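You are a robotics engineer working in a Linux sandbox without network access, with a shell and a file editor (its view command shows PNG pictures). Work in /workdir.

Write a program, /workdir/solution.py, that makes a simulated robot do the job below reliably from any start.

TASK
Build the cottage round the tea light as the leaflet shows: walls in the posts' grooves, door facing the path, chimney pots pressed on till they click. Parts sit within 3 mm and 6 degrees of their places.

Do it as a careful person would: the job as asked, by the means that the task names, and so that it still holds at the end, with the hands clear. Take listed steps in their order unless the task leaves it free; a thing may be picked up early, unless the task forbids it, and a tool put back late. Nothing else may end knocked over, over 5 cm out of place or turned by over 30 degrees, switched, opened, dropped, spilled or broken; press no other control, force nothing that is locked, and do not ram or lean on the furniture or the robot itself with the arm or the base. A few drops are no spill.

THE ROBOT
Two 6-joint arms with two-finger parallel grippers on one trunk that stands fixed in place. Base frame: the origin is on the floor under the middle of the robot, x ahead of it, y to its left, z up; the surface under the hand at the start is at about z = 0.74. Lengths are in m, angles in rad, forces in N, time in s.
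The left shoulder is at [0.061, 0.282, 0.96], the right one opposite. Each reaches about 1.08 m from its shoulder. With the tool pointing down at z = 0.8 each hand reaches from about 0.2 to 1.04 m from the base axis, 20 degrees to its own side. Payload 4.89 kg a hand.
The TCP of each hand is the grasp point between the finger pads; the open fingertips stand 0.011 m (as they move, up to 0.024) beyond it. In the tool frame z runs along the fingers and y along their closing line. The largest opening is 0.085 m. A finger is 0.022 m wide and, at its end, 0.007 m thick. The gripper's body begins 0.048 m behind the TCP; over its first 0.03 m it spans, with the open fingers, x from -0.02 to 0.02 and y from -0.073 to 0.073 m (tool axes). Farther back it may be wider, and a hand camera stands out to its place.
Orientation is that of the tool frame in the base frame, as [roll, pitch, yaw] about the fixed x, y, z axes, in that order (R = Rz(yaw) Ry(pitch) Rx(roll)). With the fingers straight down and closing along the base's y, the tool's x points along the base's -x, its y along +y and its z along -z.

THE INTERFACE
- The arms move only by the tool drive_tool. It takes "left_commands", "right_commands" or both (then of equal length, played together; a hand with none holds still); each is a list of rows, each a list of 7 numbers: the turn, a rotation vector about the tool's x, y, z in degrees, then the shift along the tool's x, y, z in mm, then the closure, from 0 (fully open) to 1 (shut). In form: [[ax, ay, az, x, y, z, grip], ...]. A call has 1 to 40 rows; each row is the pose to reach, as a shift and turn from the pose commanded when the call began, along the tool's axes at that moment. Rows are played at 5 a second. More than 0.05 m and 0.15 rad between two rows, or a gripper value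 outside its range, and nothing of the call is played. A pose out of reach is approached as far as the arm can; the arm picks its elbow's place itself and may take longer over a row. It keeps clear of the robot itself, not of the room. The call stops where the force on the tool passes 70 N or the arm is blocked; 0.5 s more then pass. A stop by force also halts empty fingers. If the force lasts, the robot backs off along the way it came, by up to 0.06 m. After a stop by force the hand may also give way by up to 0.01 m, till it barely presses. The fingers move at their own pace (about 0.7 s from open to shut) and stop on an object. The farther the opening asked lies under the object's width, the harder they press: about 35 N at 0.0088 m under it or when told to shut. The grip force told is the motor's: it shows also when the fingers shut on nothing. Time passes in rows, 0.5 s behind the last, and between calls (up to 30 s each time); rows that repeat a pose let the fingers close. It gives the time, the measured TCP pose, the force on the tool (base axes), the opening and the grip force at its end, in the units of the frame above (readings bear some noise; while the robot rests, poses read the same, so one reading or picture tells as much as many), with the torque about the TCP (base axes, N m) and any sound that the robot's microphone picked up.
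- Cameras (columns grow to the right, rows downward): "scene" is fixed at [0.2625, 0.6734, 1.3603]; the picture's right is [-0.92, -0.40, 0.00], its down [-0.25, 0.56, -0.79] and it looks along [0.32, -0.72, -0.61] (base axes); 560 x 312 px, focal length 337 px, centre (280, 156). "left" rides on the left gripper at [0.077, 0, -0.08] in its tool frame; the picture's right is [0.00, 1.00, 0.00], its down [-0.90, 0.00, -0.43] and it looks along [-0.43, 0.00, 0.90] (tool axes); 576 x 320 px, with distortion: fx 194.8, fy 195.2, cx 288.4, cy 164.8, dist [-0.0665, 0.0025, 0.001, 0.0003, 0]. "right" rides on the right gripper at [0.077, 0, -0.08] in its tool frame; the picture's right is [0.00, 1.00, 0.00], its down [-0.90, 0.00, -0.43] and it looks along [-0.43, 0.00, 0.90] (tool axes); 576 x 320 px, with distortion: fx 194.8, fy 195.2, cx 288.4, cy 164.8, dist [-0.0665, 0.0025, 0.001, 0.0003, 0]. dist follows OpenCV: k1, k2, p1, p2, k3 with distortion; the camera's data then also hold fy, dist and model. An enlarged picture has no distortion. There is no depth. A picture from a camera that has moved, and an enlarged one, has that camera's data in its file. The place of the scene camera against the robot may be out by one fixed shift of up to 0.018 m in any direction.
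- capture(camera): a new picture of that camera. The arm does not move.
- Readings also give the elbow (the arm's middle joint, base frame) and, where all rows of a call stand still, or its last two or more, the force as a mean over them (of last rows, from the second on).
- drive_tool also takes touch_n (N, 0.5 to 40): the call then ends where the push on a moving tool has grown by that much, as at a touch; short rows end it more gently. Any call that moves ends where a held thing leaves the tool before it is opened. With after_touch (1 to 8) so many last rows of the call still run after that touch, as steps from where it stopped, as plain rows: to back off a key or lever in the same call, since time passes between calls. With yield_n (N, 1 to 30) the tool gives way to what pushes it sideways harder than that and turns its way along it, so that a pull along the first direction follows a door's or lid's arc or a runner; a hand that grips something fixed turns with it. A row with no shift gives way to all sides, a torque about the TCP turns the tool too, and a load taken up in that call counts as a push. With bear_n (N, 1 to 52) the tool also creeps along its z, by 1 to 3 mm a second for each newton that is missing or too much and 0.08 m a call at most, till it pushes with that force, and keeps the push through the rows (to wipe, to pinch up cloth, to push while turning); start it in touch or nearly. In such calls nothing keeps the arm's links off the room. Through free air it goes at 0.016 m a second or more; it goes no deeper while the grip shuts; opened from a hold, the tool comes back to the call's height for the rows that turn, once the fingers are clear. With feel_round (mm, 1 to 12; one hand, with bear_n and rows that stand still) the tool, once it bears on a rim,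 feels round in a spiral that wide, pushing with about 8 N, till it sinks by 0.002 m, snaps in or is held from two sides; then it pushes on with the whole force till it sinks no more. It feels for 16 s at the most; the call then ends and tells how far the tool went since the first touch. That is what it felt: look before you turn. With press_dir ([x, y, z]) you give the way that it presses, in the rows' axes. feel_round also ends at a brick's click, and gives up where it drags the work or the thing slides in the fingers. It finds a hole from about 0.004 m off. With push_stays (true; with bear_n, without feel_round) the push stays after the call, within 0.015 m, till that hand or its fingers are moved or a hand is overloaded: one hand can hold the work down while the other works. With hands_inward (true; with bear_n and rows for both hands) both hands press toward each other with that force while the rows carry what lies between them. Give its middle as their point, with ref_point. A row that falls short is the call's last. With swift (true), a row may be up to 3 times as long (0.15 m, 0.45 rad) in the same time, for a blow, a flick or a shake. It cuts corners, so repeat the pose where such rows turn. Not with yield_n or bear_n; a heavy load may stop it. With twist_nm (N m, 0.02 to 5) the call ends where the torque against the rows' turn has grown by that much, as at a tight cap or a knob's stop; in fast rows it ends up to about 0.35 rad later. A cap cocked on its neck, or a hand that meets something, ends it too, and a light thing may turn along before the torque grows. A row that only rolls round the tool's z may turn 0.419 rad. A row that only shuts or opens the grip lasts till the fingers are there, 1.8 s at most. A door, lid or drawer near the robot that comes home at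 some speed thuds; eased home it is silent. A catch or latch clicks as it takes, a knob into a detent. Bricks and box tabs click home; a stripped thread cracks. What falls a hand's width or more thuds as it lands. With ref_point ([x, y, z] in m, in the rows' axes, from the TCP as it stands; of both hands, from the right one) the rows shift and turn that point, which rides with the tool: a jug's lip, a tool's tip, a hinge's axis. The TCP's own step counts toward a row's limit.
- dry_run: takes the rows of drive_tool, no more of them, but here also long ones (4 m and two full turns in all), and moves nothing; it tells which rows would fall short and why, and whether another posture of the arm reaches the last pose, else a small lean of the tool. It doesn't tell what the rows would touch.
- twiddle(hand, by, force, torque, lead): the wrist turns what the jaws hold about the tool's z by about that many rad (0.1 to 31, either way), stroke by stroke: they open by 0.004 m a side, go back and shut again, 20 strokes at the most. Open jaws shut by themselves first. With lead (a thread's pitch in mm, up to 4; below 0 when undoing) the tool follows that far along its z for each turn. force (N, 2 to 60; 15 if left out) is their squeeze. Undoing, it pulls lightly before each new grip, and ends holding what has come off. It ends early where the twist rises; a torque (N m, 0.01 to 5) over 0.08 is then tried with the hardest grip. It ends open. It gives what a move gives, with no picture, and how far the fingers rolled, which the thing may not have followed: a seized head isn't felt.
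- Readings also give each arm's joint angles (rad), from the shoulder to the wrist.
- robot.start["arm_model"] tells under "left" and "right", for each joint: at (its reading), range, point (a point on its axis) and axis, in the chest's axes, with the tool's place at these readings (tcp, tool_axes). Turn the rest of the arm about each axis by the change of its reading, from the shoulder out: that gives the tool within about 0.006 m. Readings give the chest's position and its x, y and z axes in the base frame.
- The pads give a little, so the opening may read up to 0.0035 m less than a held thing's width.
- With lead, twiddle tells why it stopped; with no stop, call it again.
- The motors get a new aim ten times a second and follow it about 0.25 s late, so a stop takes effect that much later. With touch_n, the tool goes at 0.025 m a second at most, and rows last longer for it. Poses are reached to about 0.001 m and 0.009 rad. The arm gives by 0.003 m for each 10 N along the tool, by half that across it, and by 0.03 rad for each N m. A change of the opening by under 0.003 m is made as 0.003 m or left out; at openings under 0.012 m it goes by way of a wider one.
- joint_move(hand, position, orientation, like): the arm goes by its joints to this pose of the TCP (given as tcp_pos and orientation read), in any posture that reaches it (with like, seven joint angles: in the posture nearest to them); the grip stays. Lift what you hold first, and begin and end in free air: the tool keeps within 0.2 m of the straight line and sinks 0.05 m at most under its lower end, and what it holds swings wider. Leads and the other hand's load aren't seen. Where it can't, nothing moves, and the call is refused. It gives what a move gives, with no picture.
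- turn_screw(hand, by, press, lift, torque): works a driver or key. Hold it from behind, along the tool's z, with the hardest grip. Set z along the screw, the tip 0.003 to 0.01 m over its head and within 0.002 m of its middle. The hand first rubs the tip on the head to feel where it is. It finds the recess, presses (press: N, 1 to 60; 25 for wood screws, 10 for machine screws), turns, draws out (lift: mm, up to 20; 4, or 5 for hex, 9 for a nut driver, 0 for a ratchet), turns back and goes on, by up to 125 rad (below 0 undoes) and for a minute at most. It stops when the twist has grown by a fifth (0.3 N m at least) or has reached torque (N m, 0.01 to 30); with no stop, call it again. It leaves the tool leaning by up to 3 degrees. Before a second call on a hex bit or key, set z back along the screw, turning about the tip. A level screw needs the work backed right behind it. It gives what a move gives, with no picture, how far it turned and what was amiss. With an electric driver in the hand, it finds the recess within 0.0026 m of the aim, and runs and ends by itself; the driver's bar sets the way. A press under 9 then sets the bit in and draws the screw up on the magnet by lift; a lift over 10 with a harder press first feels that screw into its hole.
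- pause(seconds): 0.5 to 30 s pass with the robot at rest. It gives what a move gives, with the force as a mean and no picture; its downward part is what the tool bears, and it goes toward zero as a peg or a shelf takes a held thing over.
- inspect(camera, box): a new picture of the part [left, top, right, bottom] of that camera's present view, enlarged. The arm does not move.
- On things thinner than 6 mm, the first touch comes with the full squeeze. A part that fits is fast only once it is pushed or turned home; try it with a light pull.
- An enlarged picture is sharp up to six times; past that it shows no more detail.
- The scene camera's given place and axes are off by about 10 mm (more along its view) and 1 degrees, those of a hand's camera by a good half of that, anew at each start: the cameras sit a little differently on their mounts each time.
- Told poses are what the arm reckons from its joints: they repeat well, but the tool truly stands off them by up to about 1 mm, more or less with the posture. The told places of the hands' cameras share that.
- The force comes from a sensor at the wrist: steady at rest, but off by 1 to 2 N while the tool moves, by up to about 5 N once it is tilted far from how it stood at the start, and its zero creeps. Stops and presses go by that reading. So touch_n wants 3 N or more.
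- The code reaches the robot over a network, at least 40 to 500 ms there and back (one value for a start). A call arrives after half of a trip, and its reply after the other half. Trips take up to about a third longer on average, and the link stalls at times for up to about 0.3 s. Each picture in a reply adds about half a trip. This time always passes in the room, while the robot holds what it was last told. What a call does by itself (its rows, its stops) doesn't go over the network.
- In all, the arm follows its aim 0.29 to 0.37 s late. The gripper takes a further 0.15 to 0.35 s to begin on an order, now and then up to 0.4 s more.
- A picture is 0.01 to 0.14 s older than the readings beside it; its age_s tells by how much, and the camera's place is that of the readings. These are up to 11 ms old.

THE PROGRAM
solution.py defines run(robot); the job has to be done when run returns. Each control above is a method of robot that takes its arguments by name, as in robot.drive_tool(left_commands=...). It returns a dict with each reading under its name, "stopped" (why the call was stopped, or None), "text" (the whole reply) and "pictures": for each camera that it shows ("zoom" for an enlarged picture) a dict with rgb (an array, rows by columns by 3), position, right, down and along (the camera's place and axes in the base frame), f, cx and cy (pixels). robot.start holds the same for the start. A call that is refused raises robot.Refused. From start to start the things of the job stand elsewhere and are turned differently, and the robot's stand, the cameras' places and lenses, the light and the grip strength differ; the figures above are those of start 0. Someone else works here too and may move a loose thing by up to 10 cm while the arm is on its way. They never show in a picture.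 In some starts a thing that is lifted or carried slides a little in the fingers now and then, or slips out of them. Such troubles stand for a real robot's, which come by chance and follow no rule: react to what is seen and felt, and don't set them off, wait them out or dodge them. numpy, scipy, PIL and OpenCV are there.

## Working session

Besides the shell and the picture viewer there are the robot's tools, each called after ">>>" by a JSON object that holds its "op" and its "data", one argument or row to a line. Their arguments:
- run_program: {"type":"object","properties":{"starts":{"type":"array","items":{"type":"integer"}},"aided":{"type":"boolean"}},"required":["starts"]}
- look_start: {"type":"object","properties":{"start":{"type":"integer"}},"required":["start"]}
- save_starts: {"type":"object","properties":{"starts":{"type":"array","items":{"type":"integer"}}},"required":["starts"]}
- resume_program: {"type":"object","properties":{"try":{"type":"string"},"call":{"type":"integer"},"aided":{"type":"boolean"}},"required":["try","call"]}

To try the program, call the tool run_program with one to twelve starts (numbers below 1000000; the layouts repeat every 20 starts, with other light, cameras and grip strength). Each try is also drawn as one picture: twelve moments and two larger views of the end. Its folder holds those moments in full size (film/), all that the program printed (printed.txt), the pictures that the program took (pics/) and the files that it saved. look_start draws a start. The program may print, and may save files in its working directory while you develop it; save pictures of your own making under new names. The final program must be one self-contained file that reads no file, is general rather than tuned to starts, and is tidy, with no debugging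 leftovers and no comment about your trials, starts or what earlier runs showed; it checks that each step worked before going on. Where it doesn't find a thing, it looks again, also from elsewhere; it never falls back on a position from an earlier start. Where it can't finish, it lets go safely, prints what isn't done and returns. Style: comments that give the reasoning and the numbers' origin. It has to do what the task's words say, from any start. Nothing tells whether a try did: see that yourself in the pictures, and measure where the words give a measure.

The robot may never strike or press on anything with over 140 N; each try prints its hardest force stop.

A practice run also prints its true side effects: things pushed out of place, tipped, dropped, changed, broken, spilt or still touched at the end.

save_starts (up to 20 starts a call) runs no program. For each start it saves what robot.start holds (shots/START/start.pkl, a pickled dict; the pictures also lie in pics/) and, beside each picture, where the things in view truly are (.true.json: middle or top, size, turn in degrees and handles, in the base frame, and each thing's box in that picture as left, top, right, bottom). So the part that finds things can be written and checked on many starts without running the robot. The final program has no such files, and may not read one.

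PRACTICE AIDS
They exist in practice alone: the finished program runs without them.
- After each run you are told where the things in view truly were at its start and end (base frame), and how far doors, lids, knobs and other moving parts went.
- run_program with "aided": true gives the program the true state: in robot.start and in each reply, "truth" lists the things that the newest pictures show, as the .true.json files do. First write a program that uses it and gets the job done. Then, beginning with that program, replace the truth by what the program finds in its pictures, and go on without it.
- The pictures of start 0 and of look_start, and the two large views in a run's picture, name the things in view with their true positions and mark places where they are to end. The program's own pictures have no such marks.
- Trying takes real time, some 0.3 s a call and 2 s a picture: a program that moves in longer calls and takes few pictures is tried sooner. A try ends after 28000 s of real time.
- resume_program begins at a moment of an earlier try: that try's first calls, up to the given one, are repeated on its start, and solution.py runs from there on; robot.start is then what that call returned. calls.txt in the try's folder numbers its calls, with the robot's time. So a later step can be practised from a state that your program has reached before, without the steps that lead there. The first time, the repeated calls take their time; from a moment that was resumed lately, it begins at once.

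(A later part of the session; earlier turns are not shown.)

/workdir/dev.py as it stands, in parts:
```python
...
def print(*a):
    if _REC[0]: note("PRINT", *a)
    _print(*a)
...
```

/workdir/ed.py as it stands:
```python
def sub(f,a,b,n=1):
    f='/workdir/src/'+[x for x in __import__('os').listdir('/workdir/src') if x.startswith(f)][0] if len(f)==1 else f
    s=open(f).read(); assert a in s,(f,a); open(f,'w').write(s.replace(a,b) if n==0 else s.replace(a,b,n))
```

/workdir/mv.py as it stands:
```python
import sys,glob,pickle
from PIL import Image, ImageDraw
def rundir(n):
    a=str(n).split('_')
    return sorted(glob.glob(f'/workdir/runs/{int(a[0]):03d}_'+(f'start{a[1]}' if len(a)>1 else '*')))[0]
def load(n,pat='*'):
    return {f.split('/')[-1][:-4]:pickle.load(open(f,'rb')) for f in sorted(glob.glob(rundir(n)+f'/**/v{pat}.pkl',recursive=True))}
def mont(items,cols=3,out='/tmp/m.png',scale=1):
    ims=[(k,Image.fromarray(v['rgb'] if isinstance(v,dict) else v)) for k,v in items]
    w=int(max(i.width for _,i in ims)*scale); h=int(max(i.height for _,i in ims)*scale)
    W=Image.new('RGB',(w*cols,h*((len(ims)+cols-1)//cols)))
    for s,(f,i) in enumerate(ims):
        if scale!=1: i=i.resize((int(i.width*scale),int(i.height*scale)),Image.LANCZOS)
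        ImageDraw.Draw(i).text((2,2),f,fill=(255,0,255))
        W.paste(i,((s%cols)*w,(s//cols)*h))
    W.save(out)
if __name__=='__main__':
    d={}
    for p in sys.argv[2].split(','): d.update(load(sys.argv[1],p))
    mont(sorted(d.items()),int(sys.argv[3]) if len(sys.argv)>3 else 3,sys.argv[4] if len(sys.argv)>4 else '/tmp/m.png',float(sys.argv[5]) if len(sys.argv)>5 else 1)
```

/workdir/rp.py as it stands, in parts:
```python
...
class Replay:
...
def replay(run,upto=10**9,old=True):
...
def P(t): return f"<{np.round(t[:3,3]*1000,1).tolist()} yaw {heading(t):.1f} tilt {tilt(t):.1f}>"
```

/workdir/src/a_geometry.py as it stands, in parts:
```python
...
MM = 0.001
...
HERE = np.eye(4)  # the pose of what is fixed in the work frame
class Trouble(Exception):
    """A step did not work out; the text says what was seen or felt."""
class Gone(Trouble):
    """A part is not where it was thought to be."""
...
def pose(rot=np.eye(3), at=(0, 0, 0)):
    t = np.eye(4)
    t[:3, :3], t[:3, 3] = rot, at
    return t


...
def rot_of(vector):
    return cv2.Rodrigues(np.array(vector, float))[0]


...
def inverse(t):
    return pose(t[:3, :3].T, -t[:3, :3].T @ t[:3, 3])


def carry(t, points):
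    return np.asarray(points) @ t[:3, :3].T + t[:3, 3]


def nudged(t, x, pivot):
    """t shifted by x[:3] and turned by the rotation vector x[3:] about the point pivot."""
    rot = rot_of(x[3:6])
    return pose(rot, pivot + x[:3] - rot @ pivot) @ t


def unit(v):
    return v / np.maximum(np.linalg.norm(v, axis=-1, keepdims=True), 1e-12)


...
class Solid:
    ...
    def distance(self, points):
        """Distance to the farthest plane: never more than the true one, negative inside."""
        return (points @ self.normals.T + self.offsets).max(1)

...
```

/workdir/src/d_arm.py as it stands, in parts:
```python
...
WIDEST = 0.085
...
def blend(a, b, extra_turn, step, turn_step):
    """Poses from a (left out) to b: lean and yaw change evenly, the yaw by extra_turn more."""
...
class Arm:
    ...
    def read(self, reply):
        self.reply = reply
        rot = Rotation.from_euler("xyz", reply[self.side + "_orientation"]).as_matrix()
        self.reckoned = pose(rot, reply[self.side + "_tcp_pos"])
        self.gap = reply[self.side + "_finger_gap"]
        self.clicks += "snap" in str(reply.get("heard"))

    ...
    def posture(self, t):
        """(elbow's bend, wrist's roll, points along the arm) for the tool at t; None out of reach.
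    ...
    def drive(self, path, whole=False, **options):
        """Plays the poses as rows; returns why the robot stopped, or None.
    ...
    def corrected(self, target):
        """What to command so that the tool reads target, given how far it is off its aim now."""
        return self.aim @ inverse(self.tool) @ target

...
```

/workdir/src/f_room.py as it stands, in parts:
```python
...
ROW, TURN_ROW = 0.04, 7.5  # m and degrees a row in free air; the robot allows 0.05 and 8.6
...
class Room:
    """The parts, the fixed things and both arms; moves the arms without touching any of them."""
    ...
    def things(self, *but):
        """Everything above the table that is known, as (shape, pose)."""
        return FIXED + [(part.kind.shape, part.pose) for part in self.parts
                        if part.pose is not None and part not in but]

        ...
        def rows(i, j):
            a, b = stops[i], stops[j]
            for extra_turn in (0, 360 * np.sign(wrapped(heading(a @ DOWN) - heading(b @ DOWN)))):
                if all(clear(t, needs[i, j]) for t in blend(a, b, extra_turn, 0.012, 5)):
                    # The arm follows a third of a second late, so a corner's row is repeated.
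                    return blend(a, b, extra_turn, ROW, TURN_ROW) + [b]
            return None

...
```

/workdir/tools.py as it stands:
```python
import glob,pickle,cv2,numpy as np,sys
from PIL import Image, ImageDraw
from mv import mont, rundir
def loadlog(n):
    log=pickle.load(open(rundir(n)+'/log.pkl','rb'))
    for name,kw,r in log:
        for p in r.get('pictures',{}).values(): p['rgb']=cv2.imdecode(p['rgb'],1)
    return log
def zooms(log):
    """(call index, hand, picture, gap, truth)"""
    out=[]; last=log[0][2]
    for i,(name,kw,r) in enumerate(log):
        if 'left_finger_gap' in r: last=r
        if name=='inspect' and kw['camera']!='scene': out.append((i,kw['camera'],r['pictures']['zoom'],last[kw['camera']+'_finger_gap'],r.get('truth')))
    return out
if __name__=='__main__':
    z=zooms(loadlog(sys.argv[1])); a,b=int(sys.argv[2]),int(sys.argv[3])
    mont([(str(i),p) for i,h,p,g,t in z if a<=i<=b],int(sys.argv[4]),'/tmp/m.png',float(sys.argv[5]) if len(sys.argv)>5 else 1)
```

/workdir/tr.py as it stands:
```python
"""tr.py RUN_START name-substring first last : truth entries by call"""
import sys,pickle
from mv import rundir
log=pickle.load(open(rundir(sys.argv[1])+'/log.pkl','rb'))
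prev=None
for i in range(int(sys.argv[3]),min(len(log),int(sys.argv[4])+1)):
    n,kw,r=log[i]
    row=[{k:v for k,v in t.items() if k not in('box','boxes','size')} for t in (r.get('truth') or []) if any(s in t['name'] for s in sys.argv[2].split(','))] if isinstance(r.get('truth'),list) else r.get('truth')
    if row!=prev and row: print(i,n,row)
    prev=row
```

View /tmp/m.png

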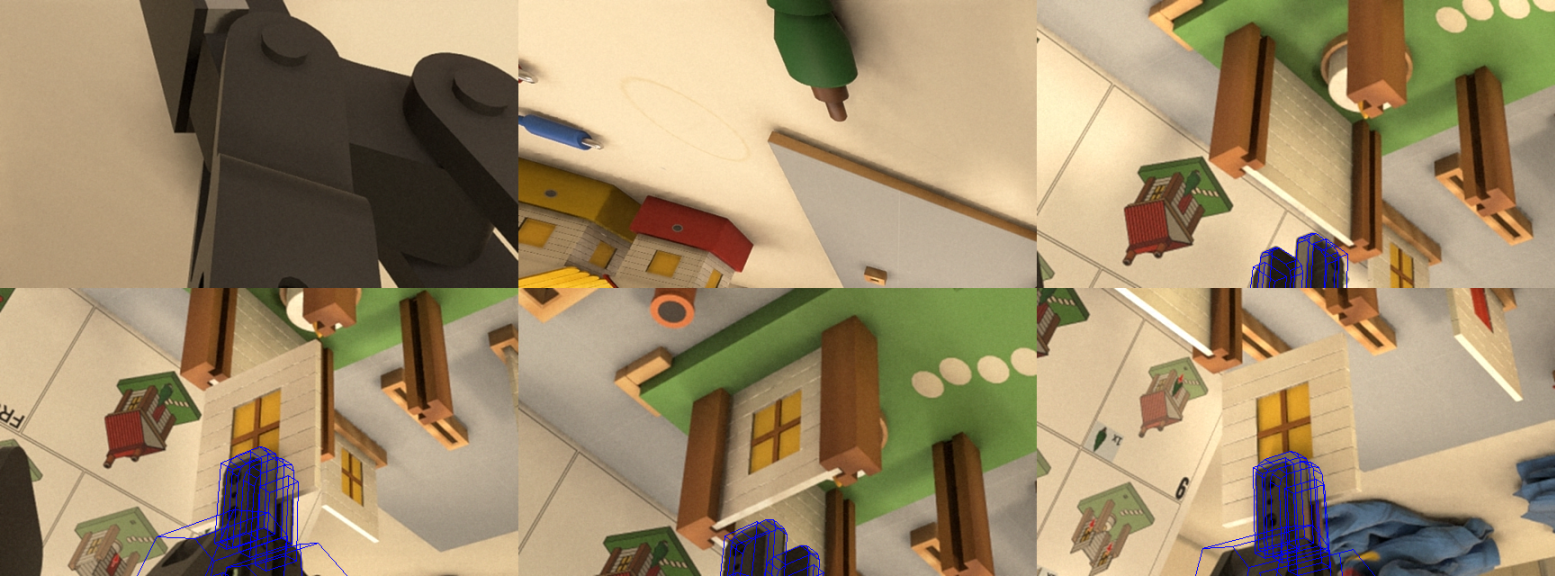

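```bash
cd /workdir && python3 - <<'EOF'
import pickle,glob,collections,re
from mv import rundir
log=pickle.load(open(rundir('17_40')+'/log.pkl','rb'))
print(log[588][2]['text'][:900]); print([k for k in log[588][2] if not k.startswith(('left','right'))])
c=collections.Counter()
for d in glob.glob('runs/01[67]_*'):
    log=pickle.load(open(d+'/log.pkl','rb'))
    for i,(n,kw,r) in enumerate(log[1:],1):
        if n=='drive_tool':
            first=r['text'].split('\n')[0]
            key=re.sub(r'[-\d.]+','#',first)[:200]
            c[key]+=1
            if 'short' in first or 'reach' in first: print(d,i,first[:230])
for k,v in c.most_common(): print(v,k)
EOF
```

```text
t: 1162.5
left_tcp_pos: [0.3563, -0.2159, 0.8895]
left_orientation: [2.904, -0.85, 0.569]
left_wrist_force: [-1.3, -2.1, 1.3]
left_wrist_torque: [0.14, -0.03, 0.19]
left_finger_gap: 0.0499
left_finger_force: 0.0
left_joint angles: [1.206, 0.714, 0.0, 1.546, 2.388, 2.438, -1.534]
left_elbow: [0.152, 0.158, 1.2811]
left hand out of reach, approached as far as the arm can: row 21 (row 21: the arm would meet the other arm; short by 0.022 m and 0.087 rad)
right_tcp_pos: [0.5017, -0.1968, 1.0476]
right_orientation: [3.14, 0.441, -2.189]
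right_wrist_force: [0.5, -0.3, 0.3]
right_wrist_torque: [0.07, 0.1, 0.07]
right_finger_gap: 0.0851
right_finger_force: 0.2
right_joint angles: [0.012, -0.188, 0.0, 2.119, 2.199, 1.216, -0.894]
right_elbow: [-0.0199, -0.4138, 1.3779]
left joints allow a turn about the tool's z of: [1.396, -4.538]
chest position: [-0.0, -0.0001, 0.9598]
chest axes: [[1.0, 0.0, 0.
['stopped', 'text', 't', 'chest position', 'chest axes', 'truth', 'pictures']
6959 t: #
```

```bash
cd /workdir && python3 - <<'EOF'
import pickle,glob,collections,re
from mv import rundir
c=collections.Counter()
for d in sorted(glob.glob('runs/01[3-7]_*')):
    log=pickle.load(open(d+'/log.pkl','rb'))
    for i,(n,kw,r) in enumerate(log[1:],1):
        if n=='drive_tool':
            for l in r['text'].split('\n'):
                if re.match(r'(t|left_|right_|chest|truth|left joints|right joints)[\w ]*:|.*joints allow',l) or l.startswith(('left_','right_')): continue
                key=re.sub(r'-?\d[\d.]*','#',l)[:260].replace('left','X').replace('right','X')
                c[key]+=1
                if 'out of reach' in l: print(d,i,l[:200])
for k,v in c.most_common(14): print(v,k)
EOF
```

```text
runs/017_start40 588 left hand out of reach, approached as far as the arm can: row 21 (row 21: the arm would meet the other arm; short by 0.022 m and 0.087 rad)
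368 stopped in row # (X hand): the force on the tool changed by as much as was asked; the commanded pose now lies on the row's line, as far along as the tool got
166 stops so far: #, the hardest at # N
53 heard: snap
9 stopped in row # (X hand): the held thing X the tool; the commanded pose is now the measured one
9 heard: thud
3 the X forearm leant on something, up to # N
1 X hand out of reach, approached as far as the arm can: row # (row #: the arm would meet the other arm; short by # m and # rad)
1 stopped in row # (X hand): the force on the tool passed its limit at # N (the readings are from after the stop); the commanded pose is now the measured one
```

```bash
cd /workdir && python3 - <<'EOF'
import pickle,glob,re,numpy as np
for d in sorted(glob.glob('runs/01[3-7]_*')):
    log=pickle.load(open(d+'/log.pkl','rb'))
    for i,(n,kw,r) in enumerate(log[1:],1):
        if 'leant' in r['text']:
            s='left' if 'left_commands' in kw else 'right'
            print(d,i,n,[l for l in r['text'].split('\n') if 'leant' in l],r.get(s+'_tcp_pos'),np.degrees(r.get(s+'_orientation')).round(),r.get(s+'_elbow'),r.get(s+'_joint angles'),len(kw[s+'_commands']))
EOF
```

```text
runs/015_start14 104 drive_tool ['the left forearm leant on something, up to 10 N'] [0.6749, -0.1454, 0.7937] [-180.   46.  142.] [0.3499, 0.2309, 1.2071] [0.557, 0.951, 0.0, 1.553, 3.297, 1.485, -0.077] 5
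runs/015_start14 105 drive_tool ['the left forearm leant on something, up to 14 N'] [0.6747, -0.1458, 0.7926] [180.  45. 142.] [0.35, 0.23, 1.2069] [0.56, 0.951, 0.0, 1.552, 3.292, 1.492, -0.08] 1
runs/015_start14 106 drive_tool ['the left forearm leant on something, up to 6 N'] [0.6745, -0.1458, 0.8171] [180.  45. 142.] [0.339, 0.237, 1.223] [0.56, 0.904, 0.0, 1.56, 3.252, 1.492, -0.08] 5
```

```bash
cd /workdir && grep -E "^\[(9[0-9]|10[0-6]) " runs/015_start14/notes.txt | cut -c1-170; cat > t12.py <<'EOF'
from rp import *
from mv import rundir
room,fr,ns=replay('15_14',104)
arm=room.left
log=loadlog('15_14')
r2=Room(Replay(log,0))
for a,b in zip(r2.arms,room.arms): a.frame=b.frame; a.mount=b.mount; a.reckoned=b.reckoned; a.commanded=b.commanded
t=r2.left.tool
pts=r2.left.posture(t)[2]
print(np.round(pts*1000))
names={id(v):k for k,v in ns.items() if isinstance(v,ns['Shape'])}
for s,at in room.things()+[(ns['TABLE'],HERE)]:
    l=carry(inverse(at),pts); d=np.min([so.distance(l) for so in s.solids],0)
    if d.min()<0.1: print(names[id(s)],P(at),np.round(d*1000))
print('twin',np.linalg.norm(pts[:,None]-r2.right.posture(r2.right.tool)[2],axis=2).min())
EOF
python3 t12.py
```

```text
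[91 175s] study post <[47.9, -89.2, 6.5] yaw 51.5 tilt 88.7> 0.88 [74, 67]
[94 188s] study post <[48.3, -89.9, 8.5] yaw 51.2 tilt 89.7> 0.82 [109, 100]
[96 198s] study post <[48.2, -89.9, 8.6] yaw 51.2 tilt 90.0> 0.79 [142, 130]
[98 210s] study post <[48.2, -89.8, 8.9] yaw 51.2 tilt 90.1> 0.80 [181, 171]
[98 210s] grasp post left 11.18 29.0m 0.0m [-15.21, -43.23, -36.73] [-35.18, 35.18, 84.92]
[102 228s] last look post [1.17, -0.9, -0.74, -4.34, -1.84, -2.38]m 0.83
[105 233s] gripped 17.9m 18.0m [-1.58, -0.85, -0.6]m [-1.0, -0.09, 0.6]
the post slipped out of the fingers; trying again
stopped at 105 Stop()
[[-129.   54.  197.]
 [-159.   72.  162.]
 [-189.   91.  126.]
 [-153.  148.  126.]
 [-117.  204.  126.]
 [-150.  225.  178.]
 [-183.  246.  231.]
 [-216.  267.  283.]
 [-249.  287.  336.]
 [-282.  308.  389.]
 [-314.  329.  441.]]
WINDOW <[-109.0, 158.5, -14.3] yaw 90.0 tilt 0.4> [138. 102.  77.  66.  66. 119. 172. 224. 277. 330. 383.]
DOOR <[-34.4, 158.5, -14.6] yaw 90.1 tilt 0.1> [138. 123. 153. 117.  81. 119. 171. 224. 276. 329. 381.]
ROOF <[-75.1, 328.0, -9.7] yaw 98.2 tilt 0.0> [207. 185. 162. 111.  79. 131. 177. 225. 278. 330. 383.]
twin 0.4471859443242875
```

```bash
cd /workdir && ls runs/015_start14/ runs/015_start14/film | head -30; python3 - <<'EOF'
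import pickle,numpy as np
s=pickle.load(open('/workdir/shots/0/start.pkl','rb'))
m=s['arm_model']['left']
for k in m: print(k,np.round(np.array(m[k],float),3).tolist())
EOF
python3 tr.py 15_14 'window wall,door wall' 100 108 | cut -c1-420
```

```text
runs/015_start14/:
cal.pkl
calls.txt
film
film.png
log.pkl
notes.txt
pics
printed.txt
solution.py

runs/015_start14/film:
00_0s.png
01_29s.png
02_56s.png
03_89s.png
04_120s.png
05_150s.png
06_184s.png
07_234s.png
08_291s.png
09_383s.png
10_476s.png
11_560s.png
at [-0.01, 0.28, 0.0, 1.487, 1.767, 1.571, -0.01]
range [[-2.967, 2.967], [-1.658, 1.955], [0.0, 0.0], [0.035, 2.862], [-1.152, 4.765], [-2.967, 2.967], [-3.054, 3.054]]
point [[0.06, 0.42, 0.0], [0.061, 0.282, 0.0], [0.061, 0.282, 0.0], [0.178, 0.414, 0.408], [0.562, 0.418, 0.332], [0.563, 0.291, 0.332], [0.663, 0.292, 0.232]]
axis [[0.0, 0.0, -1.0], [-0.01, 1.0, 0.0], [0.0, 0.0, 0.0], [-0.01, 1.0, 0.0], [0.01, -1.0, 0.0], [1.0, 0.01, -0.0], [0.0, 0.0, 1.0]]
slides [0.0, 0.0, 0.0, 0.0, 0.0, 0.0, 0.0]
tcp [0.663, 0.292, 0.09]
tool_axes [[-1.0, -0.0, 0.0], [-0.0, 1.0, -0.0], [-0.0, -0.0, -1.0]]
100 drive_tool [{'name': 'window wall', 'centre': [0.56, 0.068, 0.788], 'yaw': -90.0, 'tilt': 0, 'foot_top_z': [0.751, 0.825]}, {'name': 'window wall', 'centre': [0.78, 0.068, 0.788], 'yaw': -90.0, 'tilt': 0, 'foot_top_z': [0.751, 0.825]}, {'name': 'door wall', 'centre': [0.635, 0.068, 0.788], 'yaw': -90.0, 'tilt': 0, 'foot_top_z': [0.751, 0.825]}]
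```

View /workdir/runs/015_start14/film.png

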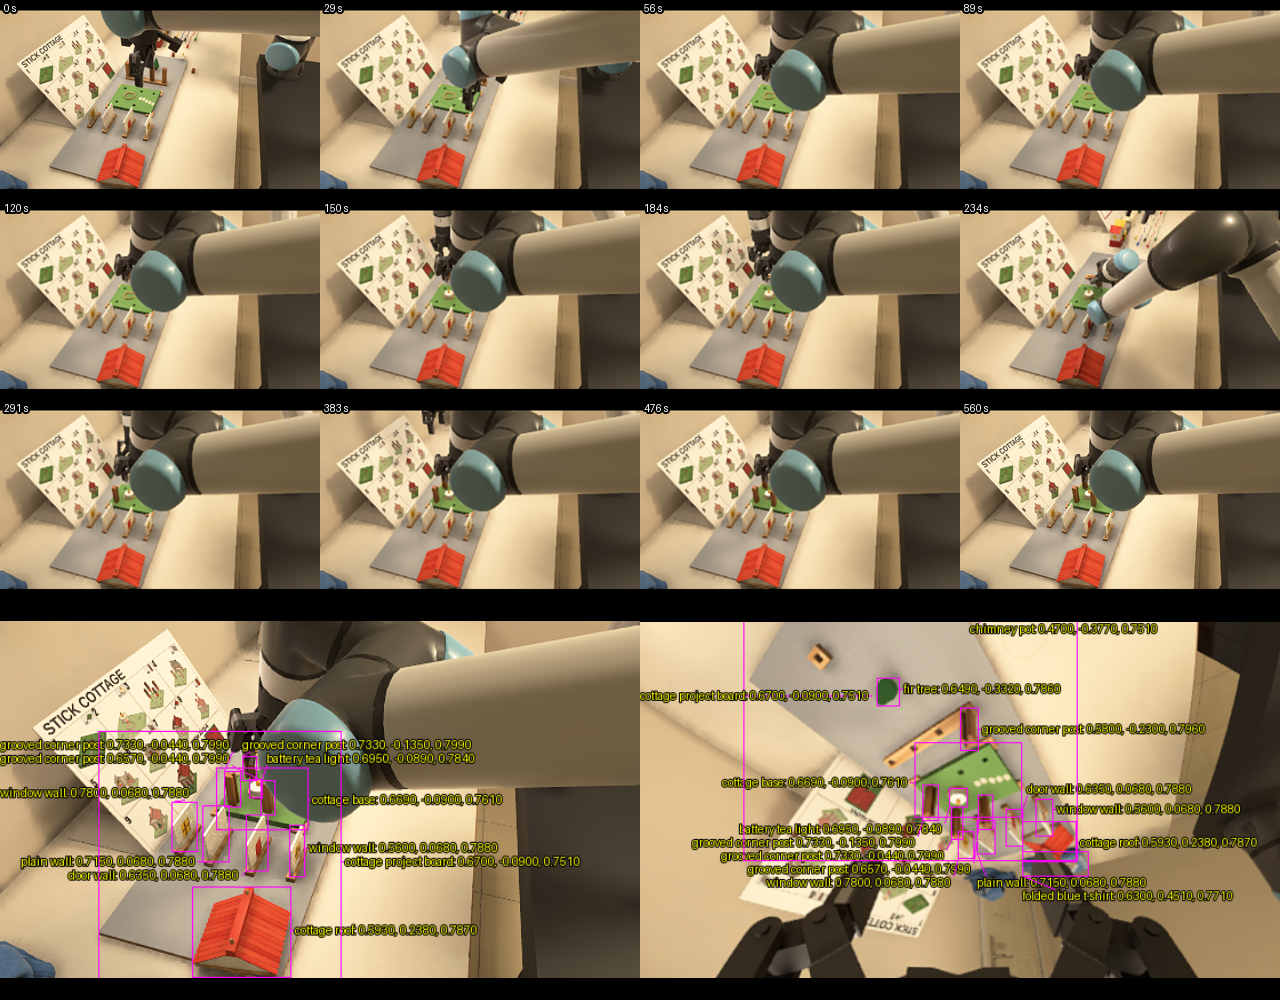

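```bash
cd /workdir && cat > t13.py <<'EOF'
from off import *
import glob
log=loadlog('15_14'); m=log[0][2]['arm_model']['left']; r=log[104][2]
q=np.array(r['left_joint angles'])-m['at']; T=np.eye(4); pts=[]
for p,a,d in zip(np.array(m['point']),np.array(m['axis']),q):
    pts.append(carry(T,p)); T=T@nudged(np.eye(4),np.r_[0,0,0,unit(a)*d],p)
B=np.array([0.67,-0.09,0.766])
print(np.round((np.array(pts)+r['chest position']-B)*1000)); print(carry(T,m['tcp'])+r['chest position'],r['left_tcp_pos'])
for i in range(101,108): print(i,log[i][0],log[i][2].get('left_tcp_pos'),log[i][2].get('left_wrist_force'))
EOF
python3 t13.py; python3 -c "
from PIL import Image
Image.open('/workdir/runs/015_start14/film/07_234s.png').crop((150,20,460,290)).resize((1085,945),Image.LANCZOS).save('/tmp/m.png')"
```

```text
[[-610.  510.  194.]
 [-683.  393.  194.]
 [-683.  393.  194.]
 [-320.  321.  441.]
 [-122.  198.  126.]
 [-189.   90.  126.]
 [ -74.    8.  127.]]
[ 0.675 -0.146  0.794] [0.6749, -0.1454, 0.7937]
101 drive_tool [0.6726, -0.145, 0.8192] [-1.1, -0.5, 0.2]
102 inspect None None
103 drive_tool [0.6749, -0.1441, 0.8167] [-1.0, 0.0, 0.3]
104 drive_tool [0.6749, -0.1454, 0.7937] [-0.9, -0.3, 0.4]
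105 drive_tool [0.6747, -0.1458, 0.7926] [-1.0, -0.1, 0.6]
106 drive_tool [0.6745, -0.1458, 0.8171] [-1.0, -0.3, -0.2]
107 drive_tool [0.734, -0.0261, 0.8449] [-0.4, -2.1, 0.8]
```

View /tmp/m.png

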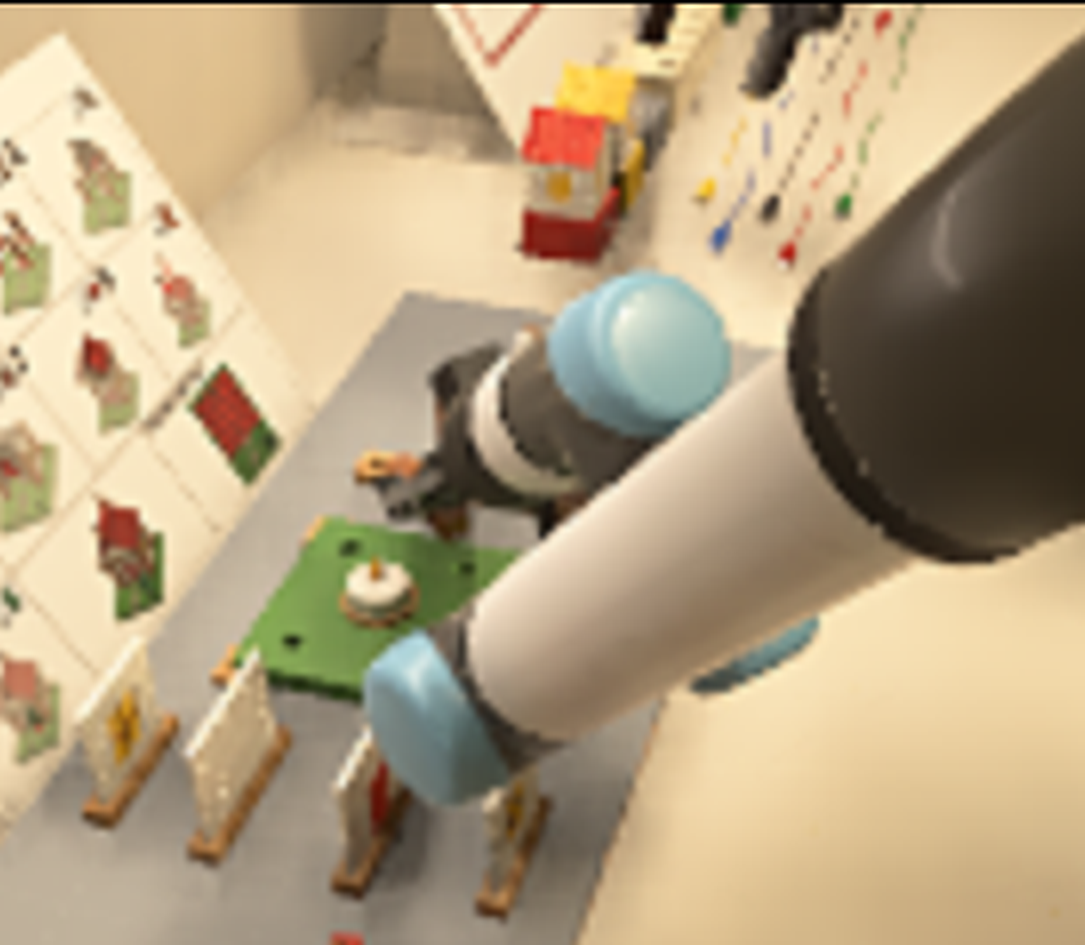

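```bash
cd /workdir && cat ed.py && cp -r src src_bak16 && python3 - <<'EOF'
from ed import sub
# ---- a
sub('a','import functools\n','import copy\nimport functools\nimport heapq\n')
# ---- b: knuckle
sub('b','''                  (half + 37, tip - 54), (64 + half / 4, -95), (10, -95))]''',
'''                  (half + 37, tip - 54), (61 + half / 4, -60 - half / 2), (64 + half / 4, -95), (10, -95))]''')
# ---- d
sub('d','LINK_RADIUS = 0.056  # of the wrist\'s housings and the forearm',
 'LINK_RADIUS = 0.072  # takes in the wrist\'s housings and the forearm\nROW, TURN_ROW = 0.04, 7.5  # m and degrees a row in free air; the robot allows 0.05 and 8.6')
sub('f','ROW, TURN_ROW = 0.04, 7.5  # m and degrees a row in free air; the robot allows 0.05 and 8.6\n','')
sub('d','''            reply = self.robot.drive_tool(**{self.side + "_commands": np.array(rows).tolist()}, **options)
            self.read(reply)
            last = pose(rot_of(np.radians(rows[-1][:3])), rows[-1][3:6] * MM)
            self.commanded = self.reckoned if reply["stopped"] else self.commanded @ last
            if self.held and (self.gap < 1.5 * MM or "left the tool" in str(reply["stopped"])):
                (part, grip), self.held = self.held, None
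                part.last = (self.tool @ grip)[:3, 3]
                raise Gone(f"the {part.kind.name} slipped out of the fingers")
            if reply["stopped"]:
                return reply["stopped"]
''','''            try:
                reply = self.robot.drive_tool(**{self.side + "_commands": np.array(rows).tolist()}, **options)
            except self.robot.Refused as refusal:
                raise Trouble(f"a move was refused: {refusal}") from refusal
            self.read(reply)
            stopped = reply["stopped"] or ("out of reach" if "out of reach" in reply["text"] else None)
            last = pose(rot_of(np.radians(rows[-1][:3])), rows[-1][3:6] * MM)
            self.commanded = self.reckoned if stopped else self.commanded @ last
            # Fingers that get as far as they were told have nothing between them.
            empty = self.gap < WIDEST * (1 - self.closure) + 1.5 * MM
            if self.held and (empty or "left the tool" in str(stopped)):
                (part, grip), self.held = self.held, None
                part.last = (self.tool @ grip)[:3, 3]
                raise Gone(f"the {part.kind.name} slipped out of the fingers")
            if stopped:
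                return stopped
''')
sub('d','''    def corrected(self, target):
        """What to command so that the tool reads target, given how far it is off its aim now."""
        return self.aim @ inverse(self.tool) @ target
''','''    def correct(self, target):
        """A short move after which the tool reads target, given how far it is off its aim now."""
        goal = self.aim @ inverse(self.tool) @ target
        self.drive(blend(self.aim, goal, 0, ROW / 4, TURN_ROW / 2) + [goal])

    def stand_in(self, t, gap, held=None):
        """A copy of the arm to plan with, whose hand is at t."""
        double = copy.copy(self)
        double.commanded = double.reckoned = inverse(self.frame) @ t
        double.gap, double.held = gap, held
        return double
''')
EOF
cat > t14.py <<'EOF'
from rp import *
from mv import rundir
log=loadlog('17_40'); room=Room(Replay(log,0)); cal=pickle.load(open(rundir('17_40')+'/cal.pkl','rb'))
for a in room.arms: a.mount,a.frame,a.grey=[cal[a.side][k] for k in ('mount','frame','grey')]; a.read(log[588][2])
def body(of,at):
    p=of.posture(at); return np.vstack([p[2],carry(at, [(0, 0, -0.03), (0, 0, -0.1), (0, 0, -0.17), (0.05, 0, -0.1)])])
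D=np.linalg.norm(body(room.left,room.left.tool)[:,None]-body(room.right,room.right.tool),axis=2); print(D.min(),np.unravel_index(D.argmin(),D.shape))
# least twin distances in good runs
for run in ('16_20','16_21','16_26','16_37','16_32'):
    log=loadlog(run); room=Room(Replay(log,0)); ds=[]
    for n,kw,r in log[1:]:
        if n=='drive_tool':
            for a in room.arms: a.read(r)
            try: ds.append(np.linalg.norm(body(room.left,room.left.tool)[:,None]-body(room.right,room.right.tool),axis=2).min())
            except TypeError: pass
    print(run,np.round(np.sort(ds)[[0,5,20,50]],3))
EOF
python3 t14.py
```

```text
def sub(f,a,b,n=1):
    f='/workdir/src/'+[x for x in __import__('os').listdir('/workdir/src') if x.startswith(f)][0] if len(f)==1 else f
    s=open(f).read(); assert a in s,(f,a); open(f,'w').write(s.replace(a,b) if n==0 else s.replace(a,b,n))
0.19583205080271793 (np.int64(14), np.int64(14))
16_20 [0.198 0.2   0.226 0.239]
16_21 [0.199 0.204 0.223 0.242]
16_26 [0.2   0.201 0.212 0.232]
16_37 [0.206 0.207 0.216 0.245]
16_32 [0.184 0.187 0.198 0.228]
```

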